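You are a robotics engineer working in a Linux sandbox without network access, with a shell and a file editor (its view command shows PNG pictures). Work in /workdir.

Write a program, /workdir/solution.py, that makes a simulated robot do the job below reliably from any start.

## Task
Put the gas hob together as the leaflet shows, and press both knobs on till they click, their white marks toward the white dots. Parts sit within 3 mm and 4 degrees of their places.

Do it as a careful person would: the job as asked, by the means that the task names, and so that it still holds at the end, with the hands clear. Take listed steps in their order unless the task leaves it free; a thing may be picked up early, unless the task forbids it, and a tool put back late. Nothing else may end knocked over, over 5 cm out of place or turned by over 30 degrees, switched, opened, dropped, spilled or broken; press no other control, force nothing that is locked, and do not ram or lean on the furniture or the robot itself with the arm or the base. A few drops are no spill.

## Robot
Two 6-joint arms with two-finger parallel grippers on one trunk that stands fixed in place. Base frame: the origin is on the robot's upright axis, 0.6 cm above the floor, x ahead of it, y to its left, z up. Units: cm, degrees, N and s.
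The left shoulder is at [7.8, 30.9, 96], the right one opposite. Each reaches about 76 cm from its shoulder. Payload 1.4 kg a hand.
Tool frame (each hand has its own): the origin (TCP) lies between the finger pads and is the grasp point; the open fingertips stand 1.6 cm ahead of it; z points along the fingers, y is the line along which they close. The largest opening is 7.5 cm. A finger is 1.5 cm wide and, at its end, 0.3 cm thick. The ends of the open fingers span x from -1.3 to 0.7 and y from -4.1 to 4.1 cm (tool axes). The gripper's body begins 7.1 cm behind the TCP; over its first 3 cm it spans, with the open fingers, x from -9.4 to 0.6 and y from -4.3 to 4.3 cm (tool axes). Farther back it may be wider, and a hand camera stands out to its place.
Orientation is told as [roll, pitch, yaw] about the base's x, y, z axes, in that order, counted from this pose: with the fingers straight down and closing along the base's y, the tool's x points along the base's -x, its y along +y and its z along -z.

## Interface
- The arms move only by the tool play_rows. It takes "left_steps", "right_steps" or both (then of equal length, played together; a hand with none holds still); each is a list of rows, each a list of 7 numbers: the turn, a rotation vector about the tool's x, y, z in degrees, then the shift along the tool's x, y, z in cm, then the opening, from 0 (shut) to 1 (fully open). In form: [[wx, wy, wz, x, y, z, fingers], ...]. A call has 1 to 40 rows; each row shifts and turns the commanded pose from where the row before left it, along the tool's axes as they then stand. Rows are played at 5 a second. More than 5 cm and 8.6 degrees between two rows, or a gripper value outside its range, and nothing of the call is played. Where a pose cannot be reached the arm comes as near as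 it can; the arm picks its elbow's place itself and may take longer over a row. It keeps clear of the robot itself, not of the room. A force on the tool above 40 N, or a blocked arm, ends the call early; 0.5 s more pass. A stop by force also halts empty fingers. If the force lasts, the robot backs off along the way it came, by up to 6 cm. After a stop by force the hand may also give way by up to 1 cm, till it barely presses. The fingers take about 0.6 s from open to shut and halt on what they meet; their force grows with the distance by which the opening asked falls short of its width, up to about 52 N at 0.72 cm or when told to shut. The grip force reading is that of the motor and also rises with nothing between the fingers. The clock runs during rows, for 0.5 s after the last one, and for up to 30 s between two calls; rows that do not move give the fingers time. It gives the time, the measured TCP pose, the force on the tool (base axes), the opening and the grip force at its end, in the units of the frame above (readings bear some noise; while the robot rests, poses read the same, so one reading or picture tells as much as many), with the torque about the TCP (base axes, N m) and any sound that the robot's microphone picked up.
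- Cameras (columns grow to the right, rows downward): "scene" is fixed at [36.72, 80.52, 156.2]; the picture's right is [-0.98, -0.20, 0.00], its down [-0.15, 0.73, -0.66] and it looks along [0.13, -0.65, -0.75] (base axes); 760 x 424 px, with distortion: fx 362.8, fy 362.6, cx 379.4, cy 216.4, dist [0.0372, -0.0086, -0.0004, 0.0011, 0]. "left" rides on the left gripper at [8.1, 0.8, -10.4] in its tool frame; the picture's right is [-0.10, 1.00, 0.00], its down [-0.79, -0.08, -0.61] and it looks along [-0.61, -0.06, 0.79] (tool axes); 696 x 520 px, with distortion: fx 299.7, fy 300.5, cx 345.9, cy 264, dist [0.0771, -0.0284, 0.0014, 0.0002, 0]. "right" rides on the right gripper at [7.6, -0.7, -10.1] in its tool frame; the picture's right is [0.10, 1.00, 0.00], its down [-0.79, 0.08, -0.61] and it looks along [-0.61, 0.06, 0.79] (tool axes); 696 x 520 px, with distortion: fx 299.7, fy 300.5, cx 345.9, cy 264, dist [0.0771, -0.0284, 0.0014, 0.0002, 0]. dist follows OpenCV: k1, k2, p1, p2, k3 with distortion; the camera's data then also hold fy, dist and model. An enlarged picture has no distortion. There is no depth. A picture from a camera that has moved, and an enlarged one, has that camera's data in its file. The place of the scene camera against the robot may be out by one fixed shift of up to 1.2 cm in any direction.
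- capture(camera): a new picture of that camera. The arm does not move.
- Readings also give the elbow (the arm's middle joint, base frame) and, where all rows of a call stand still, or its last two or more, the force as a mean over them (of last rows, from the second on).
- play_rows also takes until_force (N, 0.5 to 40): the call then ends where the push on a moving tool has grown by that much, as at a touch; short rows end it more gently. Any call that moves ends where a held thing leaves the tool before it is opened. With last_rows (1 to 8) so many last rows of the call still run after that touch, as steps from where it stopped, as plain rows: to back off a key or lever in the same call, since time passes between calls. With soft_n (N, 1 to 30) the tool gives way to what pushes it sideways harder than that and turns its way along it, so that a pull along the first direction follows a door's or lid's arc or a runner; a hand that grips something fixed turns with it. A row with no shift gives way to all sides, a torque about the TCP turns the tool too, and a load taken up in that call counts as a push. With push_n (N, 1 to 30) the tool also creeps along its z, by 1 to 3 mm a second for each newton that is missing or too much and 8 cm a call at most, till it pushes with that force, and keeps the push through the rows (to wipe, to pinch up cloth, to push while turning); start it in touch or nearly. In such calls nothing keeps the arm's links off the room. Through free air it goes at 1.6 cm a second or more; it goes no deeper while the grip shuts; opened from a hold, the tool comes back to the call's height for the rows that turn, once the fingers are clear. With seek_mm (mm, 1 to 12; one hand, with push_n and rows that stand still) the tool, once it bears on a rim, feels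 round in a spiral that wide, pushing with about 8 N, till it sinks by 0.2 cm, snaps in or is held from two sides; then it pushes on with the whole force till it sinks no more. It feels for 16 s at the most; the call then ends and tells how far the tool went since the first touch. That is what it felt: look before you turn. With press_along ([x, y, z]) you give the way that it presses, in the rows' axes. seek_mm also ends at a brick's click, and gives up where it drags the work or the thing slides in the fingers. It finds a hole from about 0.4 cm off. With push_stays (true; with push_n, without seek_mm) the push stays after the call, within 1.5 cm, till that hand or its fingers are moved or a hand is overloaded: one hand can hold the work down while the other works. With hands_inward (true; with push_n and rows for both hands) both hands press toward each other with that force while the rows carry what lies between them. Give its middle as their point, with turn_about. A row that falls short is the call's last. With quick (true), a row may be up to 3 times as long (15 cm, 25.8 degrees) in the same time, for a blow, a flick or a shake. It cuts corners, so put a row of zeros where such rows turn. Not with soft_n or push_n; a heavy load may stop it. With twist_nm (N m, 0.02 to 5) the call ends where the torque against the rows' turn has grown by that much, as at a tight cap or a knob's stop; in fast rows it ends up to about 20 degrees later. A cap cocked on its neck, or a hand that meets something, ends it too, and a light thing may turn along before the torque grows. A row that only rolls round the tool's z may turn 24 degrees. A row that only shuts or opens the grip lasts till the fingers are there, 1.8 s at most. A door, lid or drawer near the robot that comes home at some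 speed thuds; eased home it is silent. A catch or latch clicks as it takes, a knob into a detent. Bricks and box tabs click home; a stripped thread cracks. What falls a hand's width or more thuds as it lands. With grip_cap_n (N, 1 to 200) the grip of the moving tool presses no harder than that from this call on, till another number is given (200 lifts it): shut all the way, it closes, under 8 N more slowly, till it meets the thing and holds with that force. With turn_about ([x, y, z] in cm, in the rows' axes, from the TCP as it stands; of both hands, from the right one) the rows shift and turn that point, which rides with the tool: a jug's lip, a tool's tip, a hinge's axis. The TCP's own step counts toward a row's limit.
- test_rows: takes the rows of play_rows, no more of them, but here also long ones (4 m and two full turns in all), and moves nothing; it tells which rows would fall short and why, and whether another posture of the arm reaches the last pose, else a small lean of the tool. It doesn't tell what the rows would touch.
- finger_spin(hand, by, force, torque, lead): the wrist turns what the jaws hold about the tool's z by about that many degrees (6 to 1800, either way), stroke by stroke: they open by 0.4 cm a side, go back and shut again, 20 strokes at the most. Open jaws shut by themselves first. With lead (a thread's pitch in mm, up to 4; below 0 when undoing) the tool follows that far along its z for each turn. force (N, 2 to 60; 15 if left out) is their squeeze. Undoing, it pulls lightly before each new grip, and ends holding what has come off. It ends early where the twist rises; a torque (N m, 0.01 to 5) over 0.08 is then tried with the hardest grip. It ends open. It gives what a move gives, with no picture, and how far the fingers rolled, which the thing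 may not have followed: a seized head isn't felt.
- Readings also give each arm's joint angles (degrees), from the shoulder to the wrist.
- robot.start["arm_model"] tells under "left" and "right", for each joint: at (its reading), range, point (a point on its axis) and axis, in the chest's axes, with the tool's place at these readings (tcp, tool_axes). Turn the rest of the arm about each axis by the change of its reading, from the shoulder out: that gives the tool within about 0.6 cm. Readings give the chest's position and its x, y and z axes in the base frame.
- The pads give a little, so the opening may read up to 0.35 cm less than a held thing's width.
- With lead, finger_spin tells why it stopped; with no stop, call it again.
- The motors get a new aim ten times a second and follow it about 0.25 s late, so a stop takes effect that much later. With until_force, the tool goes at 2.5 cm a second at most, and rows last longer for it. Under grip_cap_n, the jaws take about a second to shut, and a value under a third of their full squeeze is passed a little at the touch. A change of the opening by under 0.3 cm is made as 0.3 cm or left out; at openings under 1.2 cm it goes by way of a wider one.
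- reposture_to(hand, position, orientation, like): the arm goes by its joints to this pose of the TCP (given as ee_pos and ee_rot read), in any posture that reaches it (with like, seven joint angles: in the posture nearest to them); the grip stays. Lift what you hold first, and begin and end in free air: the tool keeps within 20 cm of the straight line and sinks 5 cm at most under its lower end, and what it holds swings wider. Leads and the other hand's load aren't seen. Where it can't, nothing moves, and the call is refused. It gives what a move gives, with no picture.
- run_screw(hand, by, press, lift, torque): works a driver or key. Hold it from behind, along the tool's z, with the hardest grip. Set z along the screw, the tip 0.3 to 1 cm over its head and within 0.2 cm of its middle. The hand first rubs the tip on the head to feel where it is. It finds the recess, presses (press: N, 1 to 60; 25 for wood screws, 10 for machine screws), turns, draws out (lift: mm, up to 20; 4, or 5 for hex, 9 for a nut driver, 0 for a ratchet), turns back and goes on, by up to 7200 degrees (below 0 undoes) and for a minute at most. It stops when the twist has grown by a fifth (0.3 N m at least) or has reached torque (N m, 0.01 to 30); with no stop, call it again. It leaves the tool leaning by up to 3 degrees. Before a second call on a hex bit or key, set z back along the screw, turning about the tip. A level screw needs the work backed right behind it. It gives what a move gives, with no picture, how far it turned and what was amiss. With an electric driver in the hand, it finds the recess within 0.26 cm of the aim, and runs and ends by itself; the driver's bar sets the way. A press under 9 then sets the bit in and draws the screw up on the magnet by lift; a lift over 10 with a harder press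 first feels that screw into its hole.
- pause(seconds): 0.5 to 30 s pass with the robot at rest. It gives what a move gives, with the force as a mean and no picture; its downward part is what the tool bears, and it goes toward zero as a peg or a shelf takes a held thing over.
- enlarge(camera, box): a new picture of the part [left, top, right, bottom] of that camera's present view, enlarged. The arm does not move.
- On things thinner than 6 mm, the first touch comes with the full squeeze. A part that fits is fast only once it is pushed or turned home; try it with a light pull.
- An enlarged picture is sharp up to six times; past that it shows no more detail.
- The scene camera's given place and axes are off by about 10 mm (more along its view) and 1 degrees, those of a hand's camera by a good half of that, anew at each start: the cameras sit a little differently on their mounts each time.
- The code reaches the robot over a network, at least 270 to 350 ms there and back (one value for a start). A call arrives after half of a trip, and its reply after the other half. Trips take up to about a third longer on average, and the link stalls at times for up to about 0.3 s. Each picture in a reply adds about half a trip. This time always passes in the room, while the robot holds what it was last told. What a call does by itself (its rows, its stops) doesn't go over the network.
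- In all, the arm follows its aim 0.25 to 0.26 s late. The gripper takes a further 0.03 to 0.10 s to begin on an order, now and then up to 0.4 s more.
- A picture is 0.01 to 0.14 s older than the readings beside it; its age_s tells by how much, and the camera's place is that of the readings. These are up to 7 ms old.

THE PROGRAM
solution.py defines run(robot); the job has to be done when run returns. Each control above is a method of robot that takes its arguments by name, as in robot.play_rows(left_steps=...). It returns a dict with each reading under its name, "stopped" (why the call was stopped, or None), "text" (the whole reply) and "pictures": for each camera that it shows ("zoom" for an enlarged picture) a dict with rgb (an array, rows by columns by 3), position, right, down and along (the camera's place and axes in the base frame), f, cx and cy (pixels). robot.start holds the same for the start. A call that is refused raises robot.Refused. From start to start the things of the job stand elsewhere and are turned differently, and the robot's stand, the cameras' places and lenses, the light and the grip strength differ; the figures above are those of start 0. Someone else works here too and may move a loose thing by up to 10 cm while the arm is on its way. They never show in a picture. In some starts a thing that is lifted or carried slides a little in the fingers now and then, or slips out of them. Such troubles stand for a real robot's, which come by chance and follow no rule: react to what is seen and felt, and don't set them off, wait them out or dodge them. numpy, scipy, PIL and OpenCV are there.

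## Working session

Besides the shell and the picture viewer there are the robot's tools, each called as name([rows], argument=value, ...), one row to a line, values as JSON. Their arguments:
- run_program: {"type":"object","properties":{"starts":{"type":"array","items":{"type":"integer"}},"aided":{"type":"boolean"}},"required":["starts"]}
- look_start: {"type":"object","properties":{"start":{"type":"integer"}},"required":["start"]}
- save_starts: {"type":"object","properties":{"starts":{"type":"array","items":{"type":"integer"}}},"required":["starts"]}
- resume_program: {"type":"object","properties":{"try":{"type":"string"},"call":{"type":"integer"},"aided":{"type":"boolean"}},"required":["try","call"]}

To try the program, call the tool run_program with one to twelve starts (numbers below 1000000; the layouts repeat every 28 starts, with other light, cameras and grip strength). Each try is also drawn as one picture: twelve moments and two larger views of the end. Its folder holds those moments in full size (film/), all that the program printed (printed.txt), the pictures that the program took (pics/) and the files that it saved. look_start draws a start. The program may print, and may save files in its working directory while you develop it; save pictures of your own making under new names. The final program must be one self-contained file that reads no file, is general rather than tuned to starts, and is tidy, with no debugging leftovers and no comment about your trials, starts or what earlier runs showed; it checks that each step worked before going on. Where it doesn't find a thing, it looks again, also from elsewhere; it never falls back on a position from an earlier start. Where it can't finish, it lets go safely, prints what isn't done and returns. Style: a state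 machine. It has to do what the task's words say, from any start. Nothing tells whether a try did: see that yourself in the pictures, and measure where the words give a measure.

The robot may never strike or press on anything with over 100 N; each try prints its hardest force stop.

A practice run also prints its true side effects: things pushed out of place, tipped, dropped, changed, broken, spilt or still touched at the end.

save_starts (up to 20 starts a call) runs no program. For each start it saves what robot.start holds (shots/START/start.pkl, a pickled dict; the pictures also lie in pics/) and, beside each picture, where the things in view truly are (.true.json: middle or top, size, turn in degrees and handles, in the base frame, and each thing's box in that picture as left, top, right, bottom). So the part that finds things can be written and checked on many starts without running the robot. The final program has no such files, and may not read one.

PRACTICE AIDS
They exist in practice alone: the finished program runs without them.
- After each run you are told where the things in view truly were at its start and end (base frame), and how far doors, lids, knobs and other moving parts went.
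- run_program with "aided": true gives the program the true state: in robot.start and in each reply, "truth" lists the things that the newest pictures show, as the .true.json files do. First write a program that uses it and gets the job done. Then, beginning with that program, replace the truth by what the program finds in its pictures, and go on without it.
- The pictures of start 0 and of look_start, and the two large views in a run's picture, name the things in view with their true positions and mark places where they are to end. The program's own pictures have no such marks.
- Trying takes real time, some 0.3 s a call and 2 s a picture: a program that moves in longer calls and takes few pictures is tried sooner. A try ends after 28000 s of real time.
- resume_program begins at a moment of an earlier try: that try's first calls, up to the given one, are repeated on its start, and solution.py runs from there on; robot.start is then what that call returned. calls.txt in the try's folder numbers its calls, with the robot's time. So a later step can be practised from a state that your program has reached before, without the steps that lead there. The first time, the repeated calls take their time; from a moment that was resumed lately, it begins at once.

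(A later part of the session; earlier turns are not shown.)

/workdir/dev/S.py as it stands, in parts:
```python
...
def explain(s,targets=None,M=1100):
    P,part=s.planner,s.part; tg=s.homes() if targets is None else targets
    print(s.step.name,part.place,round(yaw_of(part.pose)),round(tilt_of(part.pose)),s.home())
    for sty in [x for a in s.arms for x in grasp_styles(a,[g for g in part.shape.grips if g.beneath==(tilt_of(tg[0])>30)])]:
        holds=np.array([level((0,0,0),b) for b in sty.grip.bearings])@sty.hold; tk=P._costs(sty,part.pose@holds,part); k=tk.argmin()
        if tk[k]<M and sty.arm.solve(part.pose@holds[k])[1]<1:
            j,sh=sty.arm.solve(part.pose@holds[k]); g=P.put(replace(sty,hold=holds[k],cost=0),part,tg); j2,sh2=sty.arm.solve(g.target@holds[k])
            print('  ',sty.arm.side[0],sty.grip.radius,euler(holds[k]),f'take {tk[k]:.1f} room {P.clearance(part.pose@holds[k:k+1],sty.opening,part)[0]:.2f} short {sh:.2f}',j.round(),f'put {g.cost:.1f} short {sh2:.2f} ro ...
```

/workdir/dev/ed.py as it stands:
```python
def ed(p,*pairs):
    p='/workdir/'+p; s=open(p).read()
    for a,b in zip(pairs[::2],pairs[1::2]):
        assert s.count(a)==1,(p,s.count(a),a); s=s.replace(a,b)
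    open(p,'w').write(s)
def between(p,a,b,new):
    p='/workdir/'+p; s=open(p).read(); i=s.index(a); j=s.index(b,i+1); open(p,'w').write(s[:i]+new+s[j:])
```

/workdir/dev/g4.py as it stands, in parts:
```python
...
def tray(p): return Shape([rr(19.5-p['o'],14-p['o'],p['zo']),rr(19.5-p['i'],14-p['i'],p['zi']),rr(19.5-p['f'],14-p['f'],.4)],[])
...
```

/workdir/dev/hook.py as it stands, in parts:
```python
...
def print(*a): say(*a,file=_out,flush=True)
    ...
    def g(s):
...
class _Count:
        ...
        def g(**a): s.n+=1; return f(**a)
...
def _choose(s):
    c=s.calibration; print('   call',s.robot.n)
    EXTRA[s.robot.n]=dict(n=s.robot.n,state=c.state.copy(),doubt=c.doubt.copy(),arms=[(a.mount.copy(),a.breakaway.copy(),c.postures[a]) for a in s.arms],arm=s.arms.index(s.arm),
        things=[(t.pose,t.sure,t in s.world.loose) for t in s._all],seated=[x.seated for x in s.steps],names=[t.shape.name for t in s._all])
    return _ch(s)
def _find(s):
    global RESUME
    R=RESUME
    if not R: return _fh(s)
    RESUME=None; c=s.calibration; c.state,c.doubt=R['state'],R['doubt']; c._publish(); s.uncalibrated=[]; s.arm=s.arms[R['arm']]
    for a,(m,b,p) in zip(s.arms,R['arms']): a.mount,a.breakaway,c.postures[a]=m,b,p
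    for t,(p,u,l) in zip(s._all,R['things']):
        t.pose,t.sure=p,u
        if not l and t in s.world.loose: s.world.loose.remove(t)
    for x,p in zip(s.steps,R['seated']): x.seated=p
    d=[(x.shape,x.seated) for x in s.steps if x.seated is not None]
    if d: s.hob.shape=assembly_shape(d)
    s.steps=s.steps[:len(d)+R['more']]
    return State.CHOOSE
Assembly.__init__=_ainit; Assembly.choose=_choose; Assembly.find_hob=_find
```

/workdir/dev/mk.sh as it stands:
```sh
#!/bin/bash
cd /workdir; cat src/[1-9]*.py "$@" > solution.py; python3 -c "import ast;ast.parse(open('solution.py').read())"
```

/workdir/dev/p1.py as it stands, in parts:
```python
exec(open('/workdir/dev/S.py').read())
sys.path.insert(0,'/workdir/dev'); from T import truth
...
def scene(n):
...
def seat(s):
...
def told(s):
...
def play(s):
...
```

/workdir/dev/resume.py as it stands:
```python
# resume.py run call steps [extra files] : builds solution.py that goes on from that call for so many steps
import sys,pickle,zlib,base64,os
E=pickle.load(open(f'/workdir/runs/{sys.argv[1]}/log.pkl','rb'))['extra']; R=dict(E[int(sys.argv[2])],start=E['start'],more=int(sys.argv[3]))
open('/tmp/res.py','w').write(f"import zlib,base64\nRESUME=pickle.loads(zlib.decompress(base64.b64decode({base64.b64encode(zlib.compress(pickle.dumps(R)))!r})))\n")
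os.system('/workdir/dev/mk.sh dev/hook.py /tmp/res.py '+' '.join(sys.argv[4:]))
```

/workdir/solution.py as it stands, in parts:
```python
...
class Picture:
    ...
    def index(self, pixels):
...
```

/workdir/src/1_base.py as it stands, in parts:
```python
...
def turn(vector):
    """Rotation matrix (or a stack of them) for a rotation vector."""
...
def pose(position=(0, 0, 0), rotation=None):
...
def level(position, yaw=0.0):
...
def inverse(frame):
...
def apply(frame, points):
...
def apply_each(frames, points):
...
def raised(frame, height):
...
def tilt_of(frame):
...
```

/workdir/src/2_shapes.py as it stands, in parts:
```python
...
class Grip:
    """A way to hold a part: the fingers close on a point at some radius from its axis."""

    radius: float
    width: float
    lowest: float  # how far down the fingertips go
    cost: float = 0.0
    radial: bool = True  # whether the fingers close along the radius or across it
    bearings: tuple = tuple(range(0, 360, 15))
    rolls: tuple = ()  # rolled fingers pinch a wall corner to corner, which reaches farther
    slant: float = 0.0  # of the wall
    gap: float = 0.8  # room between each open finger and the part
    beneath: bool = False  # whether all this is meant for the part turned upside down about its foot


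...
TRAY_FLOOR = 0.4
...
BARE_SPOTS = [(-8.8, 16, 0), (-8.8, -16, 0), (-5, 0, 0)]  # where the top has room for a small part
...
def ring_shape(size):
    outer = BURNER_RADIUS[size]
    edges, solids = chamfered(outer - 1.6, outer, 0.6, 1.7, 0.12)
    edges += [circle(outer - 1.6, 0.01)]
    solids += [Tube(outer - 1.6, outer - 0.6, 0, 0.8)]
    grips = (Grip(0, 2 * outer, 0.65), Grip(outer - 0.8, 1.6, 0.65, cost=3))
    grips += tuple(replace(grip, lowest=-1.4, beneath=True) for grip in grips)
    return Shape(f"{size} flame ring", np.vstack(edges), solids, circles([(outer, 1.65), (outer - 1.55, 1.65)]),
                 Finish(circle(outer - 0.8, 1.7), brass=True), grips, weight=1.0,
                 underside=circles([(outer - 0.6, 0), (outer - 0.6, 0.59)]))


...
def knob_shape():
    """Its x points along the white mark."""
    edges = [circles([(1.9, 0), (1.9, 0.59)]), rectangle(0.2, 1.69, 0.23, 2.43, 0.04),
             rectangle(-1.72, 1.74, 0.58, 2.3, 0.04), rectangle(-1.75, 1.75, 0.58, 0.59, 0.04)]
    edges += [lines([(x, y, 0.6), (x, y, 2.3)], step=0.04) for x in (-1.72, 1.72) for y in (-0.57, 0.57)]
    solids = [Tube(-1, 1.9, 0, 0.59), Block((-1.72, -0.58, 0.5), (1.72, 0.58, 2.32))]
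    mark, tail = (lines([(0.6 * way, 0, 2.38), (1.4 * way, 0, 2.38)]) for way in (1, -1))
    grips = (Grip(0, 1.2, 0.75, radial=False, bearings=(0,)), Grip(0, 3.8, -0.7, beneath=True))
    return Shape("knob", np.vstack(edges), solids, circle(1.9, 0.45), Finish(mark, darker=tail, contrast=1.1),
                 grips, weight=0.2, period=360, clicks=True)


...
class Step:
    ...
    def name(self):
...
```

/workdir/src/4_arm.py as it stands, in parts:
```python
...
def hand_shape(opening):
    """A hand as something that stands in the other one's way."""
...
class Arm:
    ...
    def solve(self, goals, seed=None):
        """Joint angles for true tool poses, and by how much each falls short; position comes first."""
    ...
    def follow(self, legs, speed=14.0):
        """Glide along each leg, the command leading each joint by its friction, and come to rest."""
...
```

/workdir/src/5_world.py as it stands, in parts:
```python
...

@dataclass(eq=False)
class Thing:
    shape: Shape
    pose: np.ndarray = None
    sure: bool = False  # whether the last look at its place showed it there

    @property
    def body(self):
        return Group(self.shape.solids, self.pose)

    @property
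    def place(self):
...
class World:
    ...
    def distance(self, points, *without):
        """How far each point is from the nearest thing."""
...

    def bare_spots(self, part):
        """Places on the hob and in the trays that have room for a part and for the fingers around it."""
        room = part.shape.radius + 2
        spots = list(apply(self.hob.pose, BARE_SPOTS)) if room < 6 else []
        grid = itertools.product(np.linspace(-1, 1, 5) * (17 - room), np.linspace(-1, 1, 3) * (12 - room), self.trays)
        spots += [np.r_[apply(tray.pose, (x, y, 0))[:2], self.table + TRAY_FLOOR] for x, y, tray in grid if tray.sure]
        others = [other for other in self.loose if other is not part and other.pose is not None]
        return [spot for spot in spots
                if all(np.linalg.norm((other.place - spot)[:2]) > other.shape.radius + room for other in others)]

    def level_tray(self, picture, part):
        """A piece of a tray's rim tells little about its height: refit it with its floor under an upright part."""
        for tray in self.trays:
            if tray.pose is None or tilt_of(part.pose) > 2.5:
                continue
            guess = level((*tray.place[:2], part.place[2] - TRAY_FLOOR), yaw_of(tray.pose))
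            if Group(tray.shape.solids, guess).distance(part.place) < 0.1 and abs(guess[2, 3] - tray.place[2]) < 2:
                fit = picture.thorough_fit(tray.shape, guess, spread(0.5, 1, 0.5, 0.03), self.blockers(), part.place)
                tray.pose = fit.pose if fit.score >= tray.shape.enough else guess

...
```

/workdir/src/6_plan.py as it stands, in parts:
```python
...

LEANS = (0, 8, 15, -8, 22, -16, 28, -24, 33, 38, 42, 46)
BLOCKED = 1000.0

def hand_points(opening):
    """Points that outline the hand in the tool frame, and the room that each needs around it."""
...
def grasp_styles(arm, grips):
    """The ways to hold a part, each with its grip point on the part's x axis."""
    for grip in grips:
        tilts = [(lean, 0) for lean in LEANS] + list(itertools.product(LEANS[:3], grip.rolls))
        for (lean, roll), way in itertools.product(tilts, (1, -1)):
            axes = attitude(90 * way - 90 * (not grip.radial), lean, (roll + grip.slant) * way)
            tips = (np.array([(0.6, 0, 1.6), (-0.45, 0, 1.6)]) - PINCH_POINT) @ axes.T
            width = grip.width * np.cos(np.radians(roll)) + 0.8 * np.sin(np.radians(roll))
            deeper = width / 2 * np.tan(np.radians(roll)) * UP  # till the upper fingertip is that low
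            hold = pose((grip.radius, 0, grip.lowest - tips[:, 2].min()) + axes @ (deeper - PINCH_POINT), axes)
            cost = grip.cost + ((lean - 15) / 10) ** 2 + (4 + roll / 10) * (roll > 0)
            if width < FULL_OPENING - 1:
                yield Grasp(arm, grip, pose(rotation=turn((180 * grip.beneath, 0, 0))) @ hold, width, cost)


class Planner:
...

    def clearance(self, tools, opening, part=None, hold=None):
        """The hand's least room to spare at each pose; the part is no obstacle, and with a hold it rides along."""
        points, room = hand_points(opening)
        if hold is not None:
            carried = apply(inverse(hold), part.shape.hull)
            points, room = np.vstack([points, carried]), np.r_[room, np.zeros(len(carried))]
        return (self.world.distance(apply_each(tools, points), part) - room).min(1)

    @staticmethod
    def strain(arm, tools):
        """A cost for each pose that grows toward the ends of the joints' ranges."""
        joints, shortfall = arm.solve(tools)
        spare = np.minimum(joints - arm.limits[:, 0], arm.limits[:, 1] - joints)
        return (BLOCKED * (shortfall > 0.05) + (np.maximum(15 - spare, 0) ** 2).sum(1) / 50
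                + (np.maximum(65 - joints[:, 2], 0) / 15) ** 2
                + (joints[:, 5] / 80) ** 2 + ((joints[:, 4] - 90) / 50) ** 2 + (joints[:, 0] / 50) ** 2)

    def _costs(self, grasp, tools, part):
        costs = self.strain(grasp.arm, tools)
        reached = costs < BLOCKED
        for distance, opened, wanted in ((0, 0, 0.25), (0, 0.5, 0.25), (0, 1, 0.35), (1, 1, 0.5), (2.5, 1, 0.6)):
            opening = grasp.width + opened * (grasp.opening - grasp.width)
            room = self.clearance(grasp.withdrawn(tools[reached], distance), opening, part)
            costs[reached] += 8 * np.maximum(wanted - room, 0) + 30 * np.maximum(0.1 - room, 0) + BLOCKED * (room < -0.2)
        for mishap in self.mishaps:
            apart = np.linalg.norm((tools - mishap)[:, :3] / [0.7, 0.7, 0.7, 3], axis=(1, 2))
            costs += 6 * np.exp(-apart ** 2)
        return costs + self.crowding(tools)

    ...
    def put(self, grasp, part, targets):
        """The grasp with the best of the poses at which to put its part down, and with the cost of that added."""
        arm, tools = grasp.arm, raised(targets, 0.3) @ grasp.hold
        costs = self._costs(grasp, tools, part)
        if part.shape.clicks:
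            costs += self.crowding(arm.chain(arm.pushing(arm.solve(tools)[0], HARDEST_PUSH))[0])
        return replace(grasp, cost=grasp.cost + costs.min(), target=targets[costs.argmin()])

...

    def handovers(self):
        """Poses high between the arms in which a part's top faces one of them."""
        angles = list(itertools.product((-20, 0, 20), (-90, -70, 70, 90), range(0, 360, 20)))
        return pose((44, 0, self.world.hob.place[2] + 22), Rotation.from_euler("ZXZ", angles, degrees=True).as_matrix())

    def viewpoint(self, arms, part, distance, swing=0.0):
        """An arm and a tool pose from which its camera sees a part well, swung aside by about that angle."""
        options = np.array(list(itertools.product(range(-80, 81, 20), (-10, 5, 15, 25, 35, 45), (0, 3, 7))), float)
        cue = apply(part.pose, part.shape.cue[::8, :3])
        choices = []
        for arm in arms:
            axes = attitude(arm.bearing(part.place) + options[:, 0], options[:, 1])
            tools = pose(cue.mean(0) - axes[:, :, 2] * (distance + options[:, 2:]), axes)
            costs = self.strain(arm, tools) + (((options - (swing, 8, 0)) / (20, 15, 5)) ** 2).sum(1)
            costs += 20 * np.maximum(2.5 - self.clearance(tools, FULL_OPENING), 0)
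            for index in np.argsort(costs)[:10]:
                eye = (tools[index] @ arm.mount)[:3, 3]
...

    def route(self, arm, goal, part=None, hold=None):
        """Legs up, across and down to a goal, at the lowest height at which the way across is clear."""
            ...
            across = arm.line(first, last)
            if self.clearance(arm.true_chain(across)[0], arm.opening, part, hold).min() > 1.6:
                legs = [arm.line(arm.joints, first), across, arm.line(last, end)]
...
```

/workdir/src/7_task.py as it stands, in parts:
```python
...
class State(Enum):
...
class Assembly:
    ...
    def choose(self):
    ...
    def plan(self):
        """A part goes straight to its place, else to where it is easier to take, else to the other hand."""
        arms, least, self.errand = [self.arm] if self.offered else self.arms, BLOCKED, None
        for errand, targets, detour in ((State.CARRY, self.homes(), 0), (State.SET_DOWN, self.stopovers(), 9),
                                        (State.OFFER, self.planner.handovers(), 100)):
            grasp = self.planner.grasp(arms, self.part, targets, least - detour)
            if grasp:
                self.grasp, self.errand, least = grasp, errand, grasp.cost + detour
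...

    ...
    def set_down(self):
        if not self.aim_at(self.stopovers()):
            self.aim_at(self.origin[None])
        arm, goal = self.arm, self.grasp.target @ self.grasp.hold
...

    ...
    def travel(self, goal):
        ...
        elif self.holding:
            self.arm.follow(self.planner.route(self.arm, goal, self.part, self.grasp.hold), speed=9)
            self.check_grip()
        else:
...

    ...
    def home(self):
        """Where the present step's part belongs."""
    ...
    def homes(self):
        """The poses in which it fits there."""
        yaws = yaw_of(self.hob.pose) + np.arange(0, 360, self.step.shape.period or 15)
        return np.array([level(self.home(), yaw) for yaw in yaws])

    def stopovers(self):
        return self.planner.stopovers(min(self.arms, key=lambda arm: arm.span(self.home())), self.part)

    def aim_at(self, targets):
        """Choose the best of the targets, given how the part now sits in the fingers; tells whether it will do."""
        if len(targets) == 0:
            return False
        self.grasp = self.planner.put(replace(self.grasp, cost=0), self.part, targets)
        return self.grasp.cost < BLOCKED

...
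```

```bash
cd /workdir && cat > /tmp/e.py <<'E'
exec(open('dev/ed.py').read())
between('src/6_plan.py','    def stopovers','    def handovers','''    def stopovers(self, arms, part, homes):
        """Upright poses on bare spots from which a part is easily taken to its home."""
        spots = self.world.bare_spots(part)
        onward = self.grasp(arms, Thing(part.shape, raised(homes[0], 0.3)), homes, BLOCKED)
        if not spots or onward is None:
            return []
        poses = np.array([[level(spot, yaw) for yaw in range(0, 360, 15)] for spot in spots])
        costs = self._costs(onward, np.vstack(poses) @ onward.hold, part).reshape(len(spots), -1)
        if part.shape.period < 360:
            costs[:] = costs.min(1, keepdims=True)
        return poses[costs < costs.min() + 2.5]

''')
between('src/7_task.py','    def stopovers','    def aim_at','''    def stopovers(self):
        return self.planner.stopovers(self.arms, self.part, self.homes())

''')
ed('src/7_task.py','''((State.CARRY, self.homes(), 0), (State.SET_DOWN, self.stopovers(), 9),
                                        (State.OFFER, self.planner.handovers(), 100)):
            grasp = self.planner.grasp(arms, self.part, targets, least - detour)
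''','''((State.CARRY, self.homes, 0), (State.SET_DOWN, self.stopovers, 9),
                                        (State.OFFER, self.planner.handovers, 100)):
            grasp = least > detour and self.planner.grasp(arms, self.part, targets(), least - detour)
''')
E
python3 /tmp/e.py
cat > /tmp/a.py <<'E'
exec(open('/workdir/dev/p1.py').read())
s=scene(7)
for i in range(11): s.choose(); seat(s)
s.choose(); print(play(s)); explain(s,M=30)
E
export OMP_NUM_THREADS=1 OPENBLAS_NUM_THREADS=1; (python3 dev/p1.py 0 1 4 7 11 22 24 > /tmp/o1 2>&1 &  python3 /tmp/a.py > /tmp/o2 2>&1; wait); cat /tmp/o1; head -30 /tmp/o2
```

```text
 0 22:1 w22r22:14 w15r32:12 28:3 22:1 w28:5 22:2 22:3 w15:1 w15:1 15:1 15:2>Sh>X22:2  10s
 1 15:1 15:1 w15:3 22:1 15:1 w15:3 15:1 15:2 w15:1 w15:1 15:10>St>-0:5 -0:4  8s
 4 22:1 38:7 w15r32:11 42:10 22:1 w15:3 15:1 22:3 w15:1 w15:1 15:1 15:1>Sh>X15:3  11s
 7 22:1 42:9 w33:8 28:2 22:1 w15:4 22:2 22:3 w15:1 w15:1 15:1 15:2>Sh>X22:2  8s
11 33:4 15:1 w15:3 w15r32:12 22:1 w15:3 15:1 22:4 w15:1 w15:1 -0:5 15:1>Sh>X8:4  11s
22 22:1 w22r22:14 w15r38:14 w15r38:12 15:0 w33:7 28:4 8:2 w15:1 w22:2 15:1 15:1>Sh>8:3  15s
24 15:1 22:1 w22:4 38:7 15:1 w15:3 15:1 15:2 w15:1 w15:1 8:1 15:1>Sh>X8:4  8s
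15:2>Sh>X22:2
knob (small burner) [41.54 -8.08 79.3 ] -75 0 [41.55  3.46 79.4 ]
   l 0 [ 0. 15.  0.] take 2.1 room 0.74 short 0.00 [ 47.  61.  49.  57.  83. -27.] put 0.7 short 0.00 room 0.84 [37. 41. 86. 41. 98. 31.]
   l 0 [ 0. 22.  0.] take 1.0 room 0.74 short 0.00 [ 46.  53.  66.  43.  79. -28.] put 0.8 short 0.00 room 0.84 [ 39.  36.  95.  31. 102.  32.]
   l 0 [ 0. 28.  0.] take 1.0 room 0.74 short 0.00 [ 45.  47.  76.  32.  76. -27.] put 0.9 short 0.00 room 0.84 [ 40.  32. 102.  22. 106.  32.]
   l 0 [ 0. 33.  0.] take 1.0 room 0.74 short 0.00 [ 44.  44.  84.  23.  73. -27.] put 5.7 short 0.00 room 0.84 [ 41.  30. 108.  14. 109.  32.]
   l 0 [ 0. 38.  0.] take 1.0 room 0.74 short 0.00 [ 43.  41.  91.  14.  71. -27.] put 10.2 short 0.00 room 0.84 [ 43.  28. 114.   7. 112.  31.]
   l 0 [ 0. 42.  0.] take 1.0 room 0.74 short 0.00 [ 42.  40.  96.   7.  68. -26.] put 13.4 short 0.00 room 0.84 [ 44.  27. 118.   0. 115.  31.]
   l 0 [ 0. 46.  0.] take 1.0 room 0.74 short 0.00 [ 41.  39. 101.  -0.  66. -25.] put 16.1 short 0.00 room 0.84 [ 45.  26. 121.  -6. 117.  30.]
   r 0 [ 0. -0.  0.] take 2.1 room 0.75 short 0.00 [ 26.  38.  93.  50.  90. 101.] put 9.1 short 0.00 room 0.52 [40. 69. 35. 77. 90. 45.]
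   r 0 [   0.   -0. -180.] take 1.3 room 0.75 short 0.00 [ 37.  43.  84.  54.  90. -68.] put 1007.5 short 1.41 room 0.85 [  50.   52.   68.   61.   95. -112.]
   r 0 [0. 8. 0.] take 3.1 room 0.75 short 0.00 [ 29.  39.  89.  54.  98. 104.] put 1.6 short 0.00 room 0.85 [42. 58. 54. 62. 96. 46.]
   r 0 [   0.    8. -180.] take 1.3 room 0.75 short 0.00 [ 34.  40.  88.  50.  82. -71.] put 1007.8 short 1.65 room 0.85 [  48.   56.   58.   69.   89. -112.]
   r 0 [ 0. 15.  0.] take 4.6 room 0.74 short 0.00 [ 32.  41.  86.  58. 104. 108.] put 1.2 short 0.00 room 0.84 [ 44.  52.  66.  52. 101.  48.]
   r 0 [   0.   15. -180.] take 1.3 room 0.74 short 0.00 [ 31.  38.  91.  47.  76. -73.] put 1010.9 short 1.88 room 0.84 [  46.   61.   49.   77.   84. -112.]
   r 0 [ 0. -8.  0.] take 1.7 room 0.75 short 0.00 [22. 37. 95. 47. 82. 97.] put 1016.0 short 0.62 room -0.51 [38. 72. 28. 82. 85. 45.]
   r 0 [   0.   -8. -180.] take 1.3 room 0.75 short 0.00 [ 40.  46.  79.  58.  97. -65.] put 1007.6 short 1.20 room 0.85 [  52.   49.   76.   53.  101. -112.]
   r 0 [ 0. 22.  0.] take 6.7 room 0.74 short 0.00 [ 35.  43.  82.  63. 111. 111.] put 1.3 short 0.00 room 0.84 [ 46.  47.  75.  44. 107.  48.]
   r 0 [   0.   22. -180.] take 1.4 room 0.74 short 0.00 [ 28.  37.  93.  45.  69. -76.] put 1014.1 short 2.13 room 0.84 [  44.   64.   42.   82.   79. -112.]
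   r 0 [  0. -16.   0.] take 1.6 room 0.75 short 0.00 [19. 38. 97. 44. 74. 94.] put 1015.9 short 1.10 room -0.35 [36. 73. 28. 82. 79. 44.]
   r 0 [   0.  -16. -180.] take 1.4 room 0.75 short 0.00 [ 43.  51.  73.  63. 104. -61.] put 1007.7 short 1.02 room 0.85 [  54.   46.   83.   46.  107. -112.]
   r 0 [   0.   28. -180.] take 1.5 room 0.74 short 0.00 [ 26.  36.  95.  44.  63. -78.] put 1014.1 short 2.39 room 0.77 [  43.   64.   42.   82.   75. -112.]
   r 0 [  0. -24.   0.] take 1.6 room 0.75 short 0.00 [16. 40. 97. 43. 66. 91.] put 1016.0 short 1.64 room -0.93 [34. 74. 28. 82. 74. 44.]
   r 0 [   0.  -24. -180.] take 1.6 room 0.75 short 0.00 [ 45.  56.  66.  70. 111. -58.] put 1007.9 short 0.89 room 0.85 [  56.   45.   89.   38.  114. -112.]
   r 0 [   0.   33. -180.] take 1.6 room 0.74 short 0.00 [ 23.  36.  96.  43.  57. -80.] put 1014.1 short 2.62 room 0.31 [  41.   65.   42.   82.   71. -112.]
   r 0 [   0.   38. -180.] take 1.8 room 0.74 short 0.00 [ 21.  36.  97.  42.  52. -82.] put 1014.2 short 2.86 room 0.00 [  40.   65.   42.   82.   68. -112.]
   r 0 [   0.   42. -180.] take 1.9 room 0.74 short 0.00 [ 20.  37.  97.  41.  48. -84.] put 1014.2 short 3.06 room -0.08 [  39.   65.   42.   82.   65. -112.]
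   r 0 [   0.   46. -180.] take 2.1 room 0.74 short 0.00 [ 18.  38.  98.  41.  44. -85.] put 1014.2 short 3.27 room 0.02 [  38.   65.   42.   82.   62. -112.]
```

```bash
cd /workdir && cat > dev/p2.py <<'E'
exec(open('/workdir/dev/p1.py').read())
for n in [int(a) for a in sys.argv[1:]]:
    s=scene(n); rg=np.random.default_rng(n); w=s.world
    while s.choose() is not State.FINISH:
        part=s.part; p0=part.pose; kind=part.shape.name.split()[-1]; o=f'{n} {s.step.burner[0]} {kind}: '; t0=time.time()
        for tilt in dict(plate=[12,30],base=[47,180],ring=[20,180],cap=[25,180],support=[15],knob=[127,127,95])[kind]:
            T=pose(p0[:3,3],Rotation.from_euler('ZXZ',[rg.uniform(0,360),tilt,90*(tilt==95)],degrees=True).as_matrix())
            T=pose(np.r_[(p0[:3,3]-apply(T,part.shape.hull).mean(0))[:2],p0[2,3]-apply(T,part.shape.hull)[:,2].min()])@T
            part.pose=T; o+=f' [{tilt}] '+play(s)
        print(o,f'{time.time()-t0:.0f}s',flush=True); seat(s)
E
export OMP_NUM_THREADS=1 OPENBLAS_NUM_THREADS=1; (python3 dev/p2.py 1 21 > /tmp/o1 2>&1 &  python3 dev/p2.py 10 > /tmp/o2 2>&1; wait); cat /tmp/o1 /tmp/o2
```

```text
1 s plate:  [12] 15:1 [30] 15:1 1s
1 l plate:  [12] 15:0 [30] 15:0 1s
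1 l base:  [47] w15r38:12 [180] 15:2>O>Xw8r50:16 11s
1 s base:  [47] w15:4 [180] 22:2>O>X22:4>St>X15:1 18s
1 s ring:  [20] 22:2 [180] 15:3>O>NONE 15s
1 l ring:  [20] w15:3 [180] w15:5>O>NONE 9s
1 l cap:  [25] 22:2 [180] 15:2>O>NONE 8s
1 s cap:  [25] 15:2 [180] 15:2>O>NONE 10s
1 s support:  [15] w15:1 0s
1 l support:  [15] w15:1 0s
1 l knob:  [127] NONE [127] NONE [95] NONE 10s
1 s knob:  [127] NONE [127] 15:3>O>X22:12>Sh>X-0:4 [95] NONE 14s
21 s plate:  [12] 33:5 [30] 28:3 1s
21 l plate:  [12] 22:1 [30] 33:4 1s
21 l base:  [47] w15:4 [180] 38:8>O>Xw15r50:17>Sh>w15:3 10s
21 s base:  [47] NONE [180] NONE 13s
21 s ring:  [20] 28:4 [180] 22:4>O>X28:5 7s
21 l ring:  [20] w22:4 [180] w15:5>O>NONE 7s
21 l cap:  [25] 22:4 [180] 15:2>O>NONE 9s
21 s cap:  [25] 28:5 [180] 15:2>O>X28:6 6s
21 s support:  [15] w22:2 0s
21 l support:  [15] w15:1 0s
21 l knob:  [127] 22:3>O>NONE [127] -8:9>O>NONE [95] NONE 13s
21 s knob:  [127] 28:4>O>X-0:7>Sh>X15:2 [127] 22:5>O>NONE [95] NONE 14s
10 s plate:  [12] 22:1 [30] 46:12 2s
10 l plate:  [12] 15:1 [30] 46:11 2s
10 l base:  [47] w28:6 [180] 28:4>O>Xw22:7>Sh>w15:4 9s
10 s base:  [47] w15:4 [180] 22:3>O>X22:4>Sh>X28:3 17s
10 s ring:  [20] 15:1 [180] 15:2>O>NONE 13s
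10 l ring:  [20] w15:3 [180] w15:5>O>Xw22:7>Sh>w15:4 6s
10 l cap:  [25] 15:2 [180] 15:2>O>NONE 8s
10 s cap:  [25] 15:1 [180] 15:2>O>NONE 9s
10 s support:  [15] w15:1 0s
10 l support:  [15] w15:1 0s
10 l knob:  [127] 22:6>O>NONE [127] 15:2>O>NONE [95] NONE 13s
10 s knob:  [127] 46:41>O>NONE [127] -16:12>O>NONE [95] NONE 17s
```

```bash
cd /workdir && cat > /tmp/a.py <<'E'
exec(open('/workdir/dev/p1.py').read())
s=scene(10)
for i in range(6): s.choose(); seat(s)
s.choose(); part=s.part; part.pose=part.pose@pose((0,0,1.4),turn((180,0,0))); s.plan(); g=s.grasp; print(s.errand,told(s),g.target, g.arm.solve(g.target@g.hold), g.arm.limits.T)
part.pose=g.target; s.world.giving_hand=Thing(hand_shape(g.width),g.target@g.hold); s.arms=[a for a in s.arms if a is not g.arm]
explain(s,M=9000)
E
python3 /tmp/a.py
```

```text
State.OFFER 15:2 [[  0.72   0.6    0.34  44.  ]
 [  0.26   0.22  -0.94   0.  ]
 [ -0.64   0.77   0.   101.5 ]
 [  0.     0.     0.     1.  ]] (array([ 22.32,  19.31, 135.62, -66.48,  57.24,  86.  ]), np.float64(2.9205610563590444e-10)) [[-140.  -80.   28.  -82.   10. -112.]
 [ 165.  110.  167.   82.  170.  112.]]
large burner cap (large burner) [ 44.    0.  101.5] -20 90 [49.16 14.02 82.7 ]
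   r 0 [  0.  15. -30.] take 5.5 room 1.34 short 0.00 [15. 47. 67. 66. 14. 69.] put 1011.4 short 1.76 room -2.20 [46. 70. 28. 50. 91.  4.]
   r 0 [  0.  15. -30.] take 5.5 room 1.34 short 0.00 [15. 47. 67. 66. 14. 69.] put 1011.4 short 1.76 room -2.20 [46. 70. 28. 50. 91.  4.]
   r 0 [   0.   -8. -150.] take 1008.6 room 1.06 short 0.53 [ 17.  20. 122. -35.  10. -97.] put 1017.1 short 12.37 room -2.62 [ 44.  66.  28.  82.  71. -83.]
   r 0 [   0.   -8. -150.] take 1008.6 room 1.06 short 0.53 [ 17.  20. 122. -35.  10. -97.] put 1017.1 short 12.37 room -2.62 [ 44.  66.  28.  82.  71. -83.]
   r 0 [ -0.  22. -30.] take 3.3 room 1.38 short 0.00 [15. 42. 72. 59. 21. 76.] put 1011.4 short 1.07 room -4.40 [ 45.  70.  28.  50.  86. -10.]
   r 0 [  0.  22. -30.] take 3.3 room 1.38 short 0.00 [15. 42. 72. 59. 21. 76.] put 1011.4 short 1.07 room -4.40 [ 45.  70.  28.  50.  86. -10.]
   r 0 [  0. -16. 150.] take 5.8 room 1.37 short 0.00 [ 17.  33.  73.  63.  15. -99.] put 1016.8 short 12.97 room -3.01 [44. 66. 28. 82. 99. 78.]
   r 0 [  0. -16. 150.] take 5.8 room 1.37 short 0.00 [ 17.  33.  73.  63.  15. -99.] put 1016.8 short 12.97 room -3.01 [44. 66. 28. 82. 99. 78.]
   r 0 [  0.  28. -30.] take 2.7 room 1.43 short 0.00 [15. 38. 74. 57. 27. 80.] put 1011.4 short 0.47 room -4.49 [ 45.  70.  28.  50.  85. -10.]
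   r 0 [  0.  28. -30.] take 2.7 room 1.43 short 0.00 [15. 38. 74. 57. 27. 80.] put 1011.4 short 0.47 room -4.49 [ 45.  70.  28.  50.  85. -10.]
   r 0 [  0. -24. 150.] take 3.2 room 1.32 short 0.00 [ 19.  28.  76.  57.  24. -92.] put 1016.7 short 13.22 room -2.78 [41. 67. 28. 82. 87. 78.]
   r 0 [  0. -24. 150.] take 3.2 room 1.32 short 0.00 [ 19.  28.  76.  57.  24. -92.] put 1016.7 short 13.22 room -2.78 [41. 67. 28. 82. 87. 78.]
   r 0 [ -0.  33. -30.] take 2.5 room 1.47 short 0.00 [16. 35. 76. 56. 32. 82.] put 1011.5 short 0.17 room -4.79 [ 43.  70.  28.  50.  75. -24.]
   r 0 [ -0.  33. -30.] take 2.5 room 1.47 short 0.00 [16. 35. 76. 56. 32. 82.] put 1011.5 short 0.17 room -4.79 [ 43.  70.  28.  50.  75. -24.]
   r 0 [ -0.  38. -30.] take 2.3 room 1.51 short 0.00 [16. 33. 76. 55. 37. 84.] put 1011.7 short 0.14 room -3.27 [ 41.  71.  28.  51.  64. -38.]
   r 0 [  0.  38. -30.] take 2.3 room 1.51 short 0.00 [16. 33. 76. 55. 37. 84.] put 1011.7 short 0.14 room -3.27 [ 41.  71.  28.  51.  64. -38.]
   r 0 [ -0.  42. -30.] take 2.2 room 1.53 short 0.00 [17. 31. 76. 55. 41. 86.] put 1012.1 short 0.49 room -2.45 [ 38.  71.  28.  52.  54. -52.]
   r 0 [ -0.  42. -30.] take 2.2 room 1.53 short 0.00 [17. 31. 76. 55. 41. 86.] put 1012.1 short 0.49 room -2.45 [ 38.  71.  28.  52.  54. -52.]
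   r 0 [  0.  46. -30.] take 2.1 room 1.54 short 0.00 [18. 30. 76. 56. 45. 87.] put 1012.2 short 0.29 room -2.66 [ 37.  72.  28.  52.  50. -52.]
   r 0 [  0.  46. -30.] take 2.1 room 1.54 short 0.00 [18. 30. 76. 56. 45. 87.] put 1012.2 short 0.29 room -2.66 [ 37.  72.  28.  52.  50. -52.]
```

```bash
cd /workdir && cat > /tmp/e.py <<'E'
exec(open('dev/ed.py').read())
ed('src/2_shapes.py','''    rolls: tuple = ()''','''    leans: tuple = (0, 8, 15, -8, 22, -16, 28, -24, 33, 38, 42, 46)
    rolls: tuple = ()''',
'''    grips += tuple(replace(grip, lowest=-1.4, beneath=True) for grip in grips)
''','''    grips += tuple(replace(grip, lowest=-1.4, beneath=True) for grip in grips)
''',
'''    grips = (Grip(0, 1.2, 0.75, radial=False, bearings=(0,)), Grip(0, 3.8, -0.7, beneath=True))
''','''    grips = (Grip(0, 1.2, 0.75, radial=False, bearings=(0,)),
             Grip(0, 3.8, -0.8, leans=tuple(range(-65, 76, 10)), beneath=True))
''')
ed('src/6_plan.py','LEANS = (0, 8, 15, -8, 22, -16, 28, -24, 33, 38, 42, 46)\n','',
'for lean in LEANS] + list(itertools.product(LEANS[:3], grip.rolls))','for lean in grip.leans] + list(itertools.product(grip.leans[:3], grip.rolls))',
'''@dataclass
class Grasp:''','''@dataclass
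class Targets:
    """Poses that a part may be taken to, and what going on from each of them will cost."""

    poses: np.ndarray
    costs: np.ndarray = 0.0


@dataclass
class Grasp:''',
'''raised(targets, 0.3) @ grasp.hold
        costs = self._costs(grasp, tools, part)
''','''raised(targets.poses, 0.3) @ grasp.hold
        costs = self._costs(grasp, tools, part) + targets.costs
''','target=targets[costs.argmin()]','target=targets.poses[costs.argmin()]',
'''        if len(targets) == 0:
            return None
        best, turning_over = None, tilt_of(targets[0]) > 30''','''        best, turning_over = None, tilt_of(targets.poses[0]) > 30''')
between('src/6_plan.py','    def stopovers','    def viewpoint','''    def _relays(self, part, frames, onward):
        """Targets at the frames, spun about their axes, each priced by the best of the grasps that may follow."""
        poses = np.array([[frame @ level((0, 0, 0), spin) for spin in range(0, 360, 15)] for frame in frames])
        costs = [self._costs(grasp, np.vstack(poses) @ grasp.hold, part) + grasp.cost for grasp in onward]
        costs = np.reshape(costs, (-1,) + poses.shape[:2]).min(0, initial=60)
        if part.shape.period < 360:
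            costs[:] = costs.min(1, keepdims=True)
        return Targets(np.vstack(poses), costs.ravel())

    def stopovers(self, arms, part, homes):
        """Upright poses on bare spots, from which a part can be taken afresh."""
        onward = [self.grasp([arm], Thing(part.shape, raised(homes.poses[0], 0.3)), homes, BLOCKED) for arm in arms]
        return self._relays(part, pose(self.world.bare_spots(part)), filter(None, onward))

    def handovers(self, arms, part):
        """Poses high between the arms in which a part's top faces one of them."""
        angles = list(itertools.product((-20, 0, 20), (-90, -70, -50, 50, 70, 90)))
        frames = pose((44, 0, self.world.hob.place[2] + 22), Rotation.from_euler("ZX", angles, degrees=True).as_matrix())
        grips = [replace(grip, leans=(15,), rolls=()) for grip in part.shape.grips if not grip.beneath]
        return self._relays(part, frames, [style for arm in arms for style in grasp_styles(arm, grips)])

''')
between('src/5_world.py','    def bare_spots','    def level_tray','''    def bare_spots(self, part):
        """Places on the hob and in the trays with room for a part and the fingers; failing that, the roomiest."""
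        room = part.shape.radius + 2
        grid = list(itertools.product(np.linspace(-1, 1, 5) * (18 - room), np.linspace(-1, 1, 3) * (13 - room), [0]))
        areas = [tray.pose for tray in self.trays if tray.pose is not None] or [part.pose]
        spots = np.vstack([apply(area, grid) for area in areas])
        spots[:, 2] = self.table + TRAY_FLOOR
        if room < 6:
            spots = np.vstack([spots, apply(self.hob.pose, BARE_SPOTS)])
        gaps = np.full(len(spots), room)
        for other in self.loose:
            if other is not part and other.pose is not None:
                gaps = np.minimum(gaps, np.linalg.norm((spots - other.place)[:, :2], axis=1) - other.shape.radius)
        return spots[gaps > gaps.max() - 0.3]

''')
ed('src/7_task.py','(State.SET_DOWN, self.stopovers, 9)','(State.SET_DOWN, self.stopovers, 6)','self.planner.handovers, 100','self.handovers, 100','self.planner.handovers()','self.handovers()',
'return np.array([level(self.home(), yaw) for yaw in yaws])','return Targets(np.array([level(self.home(), yaw) for yaw in yaws]))',
'''self.part, self.homes())

''','''self.part, self.homes())

    def handovers(self):
        return self.planner.handovers(self.arms, self.part)

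''','''        if len(targets) == 0:
            return False
''','','self.aim_at(self.origin[None])','self.aim_at(Targets(self.origin[None]))')
ed('dev/S.py','tilt_of(tg[0])','tilt_of(tg.poses[0])')
E
python3 /tmp/e.py
export OMP_NUM_THREADS=1 OPENBLAS_NUM_THREADS=1; (python3 dev/p2.py 1 21 > /tmp/o1 2>&1 &  (python3 dev/p2.py 10; python3 dev/p1.py 0 1 7 12 17) > /tmp/o2 2>&1; wait); cat /tmp/o1 /tmp/o2 | grep -v "plate\|support"
```

```text
1 l base:  [47] w15r38:12 [180] 15:8>O>Xw15r38:14 20s
1 s base:  [47] w15:4 [180] 22:6>O>Xw15r32:13 27s
1 s ring:  [20] 22:2 [180] 15:6>O>X-0:66>Sh>X15:1 36s
1 l ring:  [20] w15:3 [180] w15:12>O>Xw15:66>St>Xw33:9 20s
1 l cap:  [25] 22:2 [180] 15:5>O>X15:63>St>X33:8 23s
1 s cap:  [25] 15:2 [180] 15:5>O>X15:63>St>X15:2 22s
1 l knob:  [127] -55:53>O>X15:18>Sh>8:4 [127] -65:66>O>X28:31 [95] 65:31>O>X-0:11 40s
1 s knob:  [127] X65:33>O>-0:5 [127] 25:7>O>X15:9>Sh>X-0:5 [95] -65:75>O>X28:34 38s
21 l base:  [47] w15:4 [180] 38:13>O>Xw15r44:14 14s
21 s base:  [47] NONE [180] NONE 17s
21 s ring:  [20] 28:4 [180] 28:7>O>Xw28:7 15s
21 l ring:  [20] w22:4 [180] w15:12>O>Xw15:19>Sh>w15:4 14s
21 l cap:  [25] 22:4 [180] 15:5>O>X22:63>St>X22:4>Sh>15:2 21s
21 s cap:  [25] 28:5 [180] 15:5>O>X28:6 9s
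21 l knob:  [127] 25:7>O>X28:11 [127] -15:13>O>X15:62>St>X28:7 [95] -45:46>O>X15:64>St>X15:3>Sh>15:2 45s
21 s knob:  [127] 25:7>O>X15:6>Sh>X15:2 [127] 25:8>O>X15:6>Sh>X15:2 [95] -65:75>O>X8:47>Sh>X15:2 38s
10 l base:  [47] w28:6 [180] 28:10>O>Xw15r32:12 15s
10 s base:  [47] w15:4 [180] 22:6>O>Xw15r38:14 26s
10 s ring:  [20] 15:1 [180] 15:6>O>X-0:66>Sh>X28:3 31s
10 l ring:  [20] w15:3 [180] w15:12>O>Xw15:26>Sh>w15:4 18s
10 l cap:  [25] 15:2 [180] 15:6>O>X15:63>St>X38:8 23s
10 s cap:  [25] 15:1 [180] 15:5>O>X15:63>St>X28:4 20s
10 l knob:  [127] 25:10>O>X22:11 [127] 25:6>O>X22:11 [95] NONE 26s
10 s knob:  [127] 55:22>O>X22:17 [127] -15:14>O>X15:21>St>X8:3 [95] NONE 40s
 0 22:1 w22r22:14 w15r32:12 28:3 22:1 w28:5 22:2 22:3 w15:1 w15:1 15:1 15:5>Sh>X22:2  17s
 1 15:1 15:1 w15:3 22:1 15:1 w15:3 15:1 15:2 w15:1 w15:1 15:15>Sh>-0:4 -0:4  9s
 7 22:1 42:9 w33:8 28:2 22:1 w15:4 22:2 22:3 w15:1 w15:1 15:1 15:5>Sh>X22:2  15s
12 28:3 15:0 w15:3 33:4 15:1 w15:3 15:1 15:2 w15:1 w15:1 8:10>St>8:3 8:2  9s
17 33:4 15:1 w15:3 33:4 15:1 w15:3 15:1 15:2 w15:1 w15:1 -0:9 -0:4  8s
```

```bash
cd /workdir && cat > /tmp/e.py <<'E'
exec(open('dev/ed.py').read())
between('src/6_plan.py','    def clearance','    @staticmethod','''    def clearance(self, tools, opening, absent=(), carried=np.zeros((0, 3))):
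        """The least room that the hand and the points that it carries have to spare at each pose."""
        points, room = hand_points(opening)
        points, room = np.vstack([points, carried]), np.r_[room, np.zeros(len(carried))]
        return (self.world.distance(apply_each(tools, points), *absent) - room).min(1)

''')
ed('src/6_plan.py','''    def _costs(self, grasp, tools, part):
''','''    def _costs(self, grasp, tools, *absent):
        """How hard it is to come to each of the poses and to open or close the fingers there."""
''','opening, part)\n            costs[reached]','opening, absent)\n            costs[reached]',
'self._costs(grasp, tools, part) + targets','self._costs(grasp, tools, part, self.world.giving_hand) + targets',
'''@ grasp.hold, part) + grasp.cost for grasp in onward]''','''@ grasp.hold, part, self.world.giving_hand) + grasp.cost
                 for grasp in onward]''',
'def route(self, arm, goal, part=None, hold=None):','def route(self, arm, goal, **load):','arm.opening, part, hold).min()','arm.opening, **load).min()')
ed('src/7_task.py','''            self.arm.follow(self.planner.route(self.arm, goal, self.part, self.grasp.hold), speed=9)
''','''            carried = apply(inverse(self.grasp.hold), self.part.shape.hull)
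            self.arm.follow(self.planner.route(self.arm, goal, absent=[self.part], carried=carried), speed=9)
''')
E
python3 /tmp/e.py; sed -i 's/sty.opening,part)/sty.opening,[part])/g' dev/S.py; sed -i 's/plate=\[12,30\]/plate=[]/; s/support=\[15\]/support=[]/; s/base=\[47,180\],ring=\[20,180\],cap=\[25,180\]/base=[180],ring=[180],cap=[180]/; s/knob=\[127,127,95\]/knob=[127,127]/' dev/p2.py
export OMP_NUM_THREADS=1 OPENBLAS_NUM_THREADS=1; (python3 dev/p2.py 1 > /tmp/o1 2>&1 &  (python3 dev/p2.py 10) > /tmp/o2 2>&1; wait); cat /tmp/o1 /tmp/o2 | grep -v "plate\|support"
```

```text
1 l base:  [180] 15:8>O>Xw33:10 13s
1 s base:  [180] 22:6>O>X15:3 11s
1 s ring:  [180] 15:6>O>Xw22:7 17s
1 l ring:  [180] w15:12>O>Xw33:11 11s
1 l cap:  [180] 15:5>O>X33:10 12s
1 s cap:  [180] 15:5>O>X15:5 8s
1 l knob:  [127] 25:6>O>X-0:11 [127] -55:51>O>X15:21 26s
1 s knob:  [127] 25:6>O>X15:9>Sh>-0:4 [127] 45:14>O>X15:8>Sh>-0:4 29s
10 l base:  [180] 28:10>O>Xw38:11 11s
10 s base:  [180] 22:6>O>X28:5 10s
10 s ring:  [180] 15:6>O>Xw28:8 16s
10 l ring:  [180] w15:12>O>Xw38:12 10s
10 l cap:  [180] 15:6>O>X38:10 12s
10 s cap:  [180] 15:5>O>X28:6 11s
10 l knob:  [127] 35:11>O>X15:4 [127] 25:6>O>X15:4 13s
10 s knob:  [127] 25:8>O>X8:4 [127] 65:36>O>X-0:8 18s
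```

```bash
cd /workdir && cat > dev/chk.py <<'E'
import ast,builtins,sys,re
src=open('/workdir/solution.py').read(); t=ast.parse(src); names=set(dir(builtins))
for n in ast.walk(t):
    if isinstance(n,(ast.FunctionDef,ast.ClassDef)): names.add(n.name)
    if isinstance(n,ast.Name) and not isinstance(n.ctx,ast.Load): names.add(n.id)
    if isinstance(n,ast.arg): names.add(n.arg)
    if isinstance(n,ast.alias): names.add((n.asname or n.name).split('.')[0])
    if isinstance(n,ast.ExceptHandler) and n.name: names.add(n.name)
print('undefined',{n.id for n in ast.walk(t) if isinstance(n,ast.Name)}-names)
print('once',[n for n in names-set(dir(builtins)) if len(re.findall(r'\b'+n+r'\b',src))==1])
main=src.split('# ---- development hooks')[0]
print('long',[i+1 for i,l in enumerate(main.split('\n')) if len(l)>120])
E
cat > /tmp/e.py <<'E'
exec(open('dev/ed.py').read())
ed('dev/hook.py',"""    for t,(p,u,l) in zip(s._all,R['things']):""","""    if 'names' not in R:
        order=['leaflet','tray','pan support','drip plate','large burner base','large flame ring','small burner base','knob','small flame ring','large burner cap','small burner cap']
        al=sorted(s._all,key=lambda t:order.index(t.shape.name))
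    else:
        pool=list(s._all); al=[]
        for n in R['names']: t=[x for x in pool if x.shape.name==n][0]; pool.remove(t); al.append(t)
    for t,(p,u,l) in zip(al,R['things']):""","""    s.steps=s.steps[:len(d)+R['more']]
""","""    s.steps=s.steps[:len(d)+R['more']]
    s.steps[len(d)].tries=R.get('tries',1)
""","names=[t.shape.name for t in s._all])","names=[t.shape.name for t in s._all],tries=next((x.tries for x in s.steps if x.seated is None),0))")
E
python3 /tmp/e.py; python3 dev/resume.py 023_start133 431 1; python3 dev/chk.py; sed -n '428,434p' runs/023_start133/calls.txt | cut -c1-150
```

```text
undefined set()
once ['approach', 'pick', 'lift', '__getattr__', 'calibrate', 'locate', 'offer', 'carry', 'survey', 'recover', 'press', 'span']
long [370, 930, 932, 1206, 1371, 1425, 1591, 1715]
428 860.1 s reposture_to
429 862.1 s play_rows
430 865.0 s play_rows
431 866.7 s play_rows
432 870.2 s play_rows
433 870.7 s capture
434 876.0 s play_rows
```

resume_program(try="023_start133", call=431)

```text
start 133: the program ran to its end; ended at 1043 s after 73 calls; force stops 0; side effects: none; picture: runs/024_start133/film.png
truly, at the start (base frame, cm): gas hob middle [50.0, 12.0, 78.3], turned -83.0 degrees; drip plate middle [57.9, 56.1, 75.4], turned 97.0 degrees; large burner base middle [67.4, 42.0, 76.0], turned -43.0 degrees; large flame ring middle [53.1, 42.4, 75.6], turned 97.0 degrees; large burner cap middle [43.7, 41.0, 75.5], turned 97.0 degrees; pan support middle [39.0, 53.7, 77.8], turned -83.0 degrees; drip plate middle [68.0, -30.1, 75.4], turned -169.0 degrees; small burner base middle [73.8, -11.6, 76.0], turned 32.0 degrees; small flame ring middle [60.7, -16.5, 75.6], turned 97.0 degrees; small burner cap middle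 [49.8, -16.5, 75.5], turned -170.0 degrees; pan support middle [50.0, -31.0, 77.8], turned -83.0 degrees; gas knob middle [35.6, 40.5, 76.0], turned -87.0 degrees; gas knob middle [42.8, -18.4, 76.0], turned -48.0 degrees; cream burner tray middle [48.5, 50.7, 75.0], turned -83.0 degrees; purple burner tray middle [58.4, -25.7, 75.0], turned -83.0 degrees
truly, at the end (base frame, cm): gas hob middle [50.0, 12.0, 78.3], turned -83.0 degrees; drip plate middle [50.7, 23.1, 81.2], turned 74.0 degrees; large burner base middle [50.7, 23.3, 82.1], turned -67.0 degrees; large flame ring middle [50.6, 23.2, 83.6], turned 76.0 degrees; large burner cap middle [50.6, 23.2, 84.5], turned 74.0 degrees; pan support middle [39.0, 53.7, 77.8], turned -83.0 degrees; drip plate middle [53.4, 1.5, 81.2], turned -86.0 degrees; small burner base middle [53.5, 1.5, 82.1], turned 129.0 degrees; small flame ring middle [53.4, 1.4, 83.6], turned 119.0 degrees; small burner cap middle [53.4, 1.5, 84.5], turned 140.0 degrees; pan support middle [50.0, -31.0, 77.8], turned -83.0 degrees; gas knob middle [35.6, 40.5, 76.0], turned -87.0 degrees; gas knob middle [42.8, -18.4, 76.0], turned -48.0 degrees; cream burner tray middle [48.5, 50.7, 75.0], turned -83.0 degrees; purple burner tray middle [58.4, -25.7, 75.0], turned -83.0 degrees
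```

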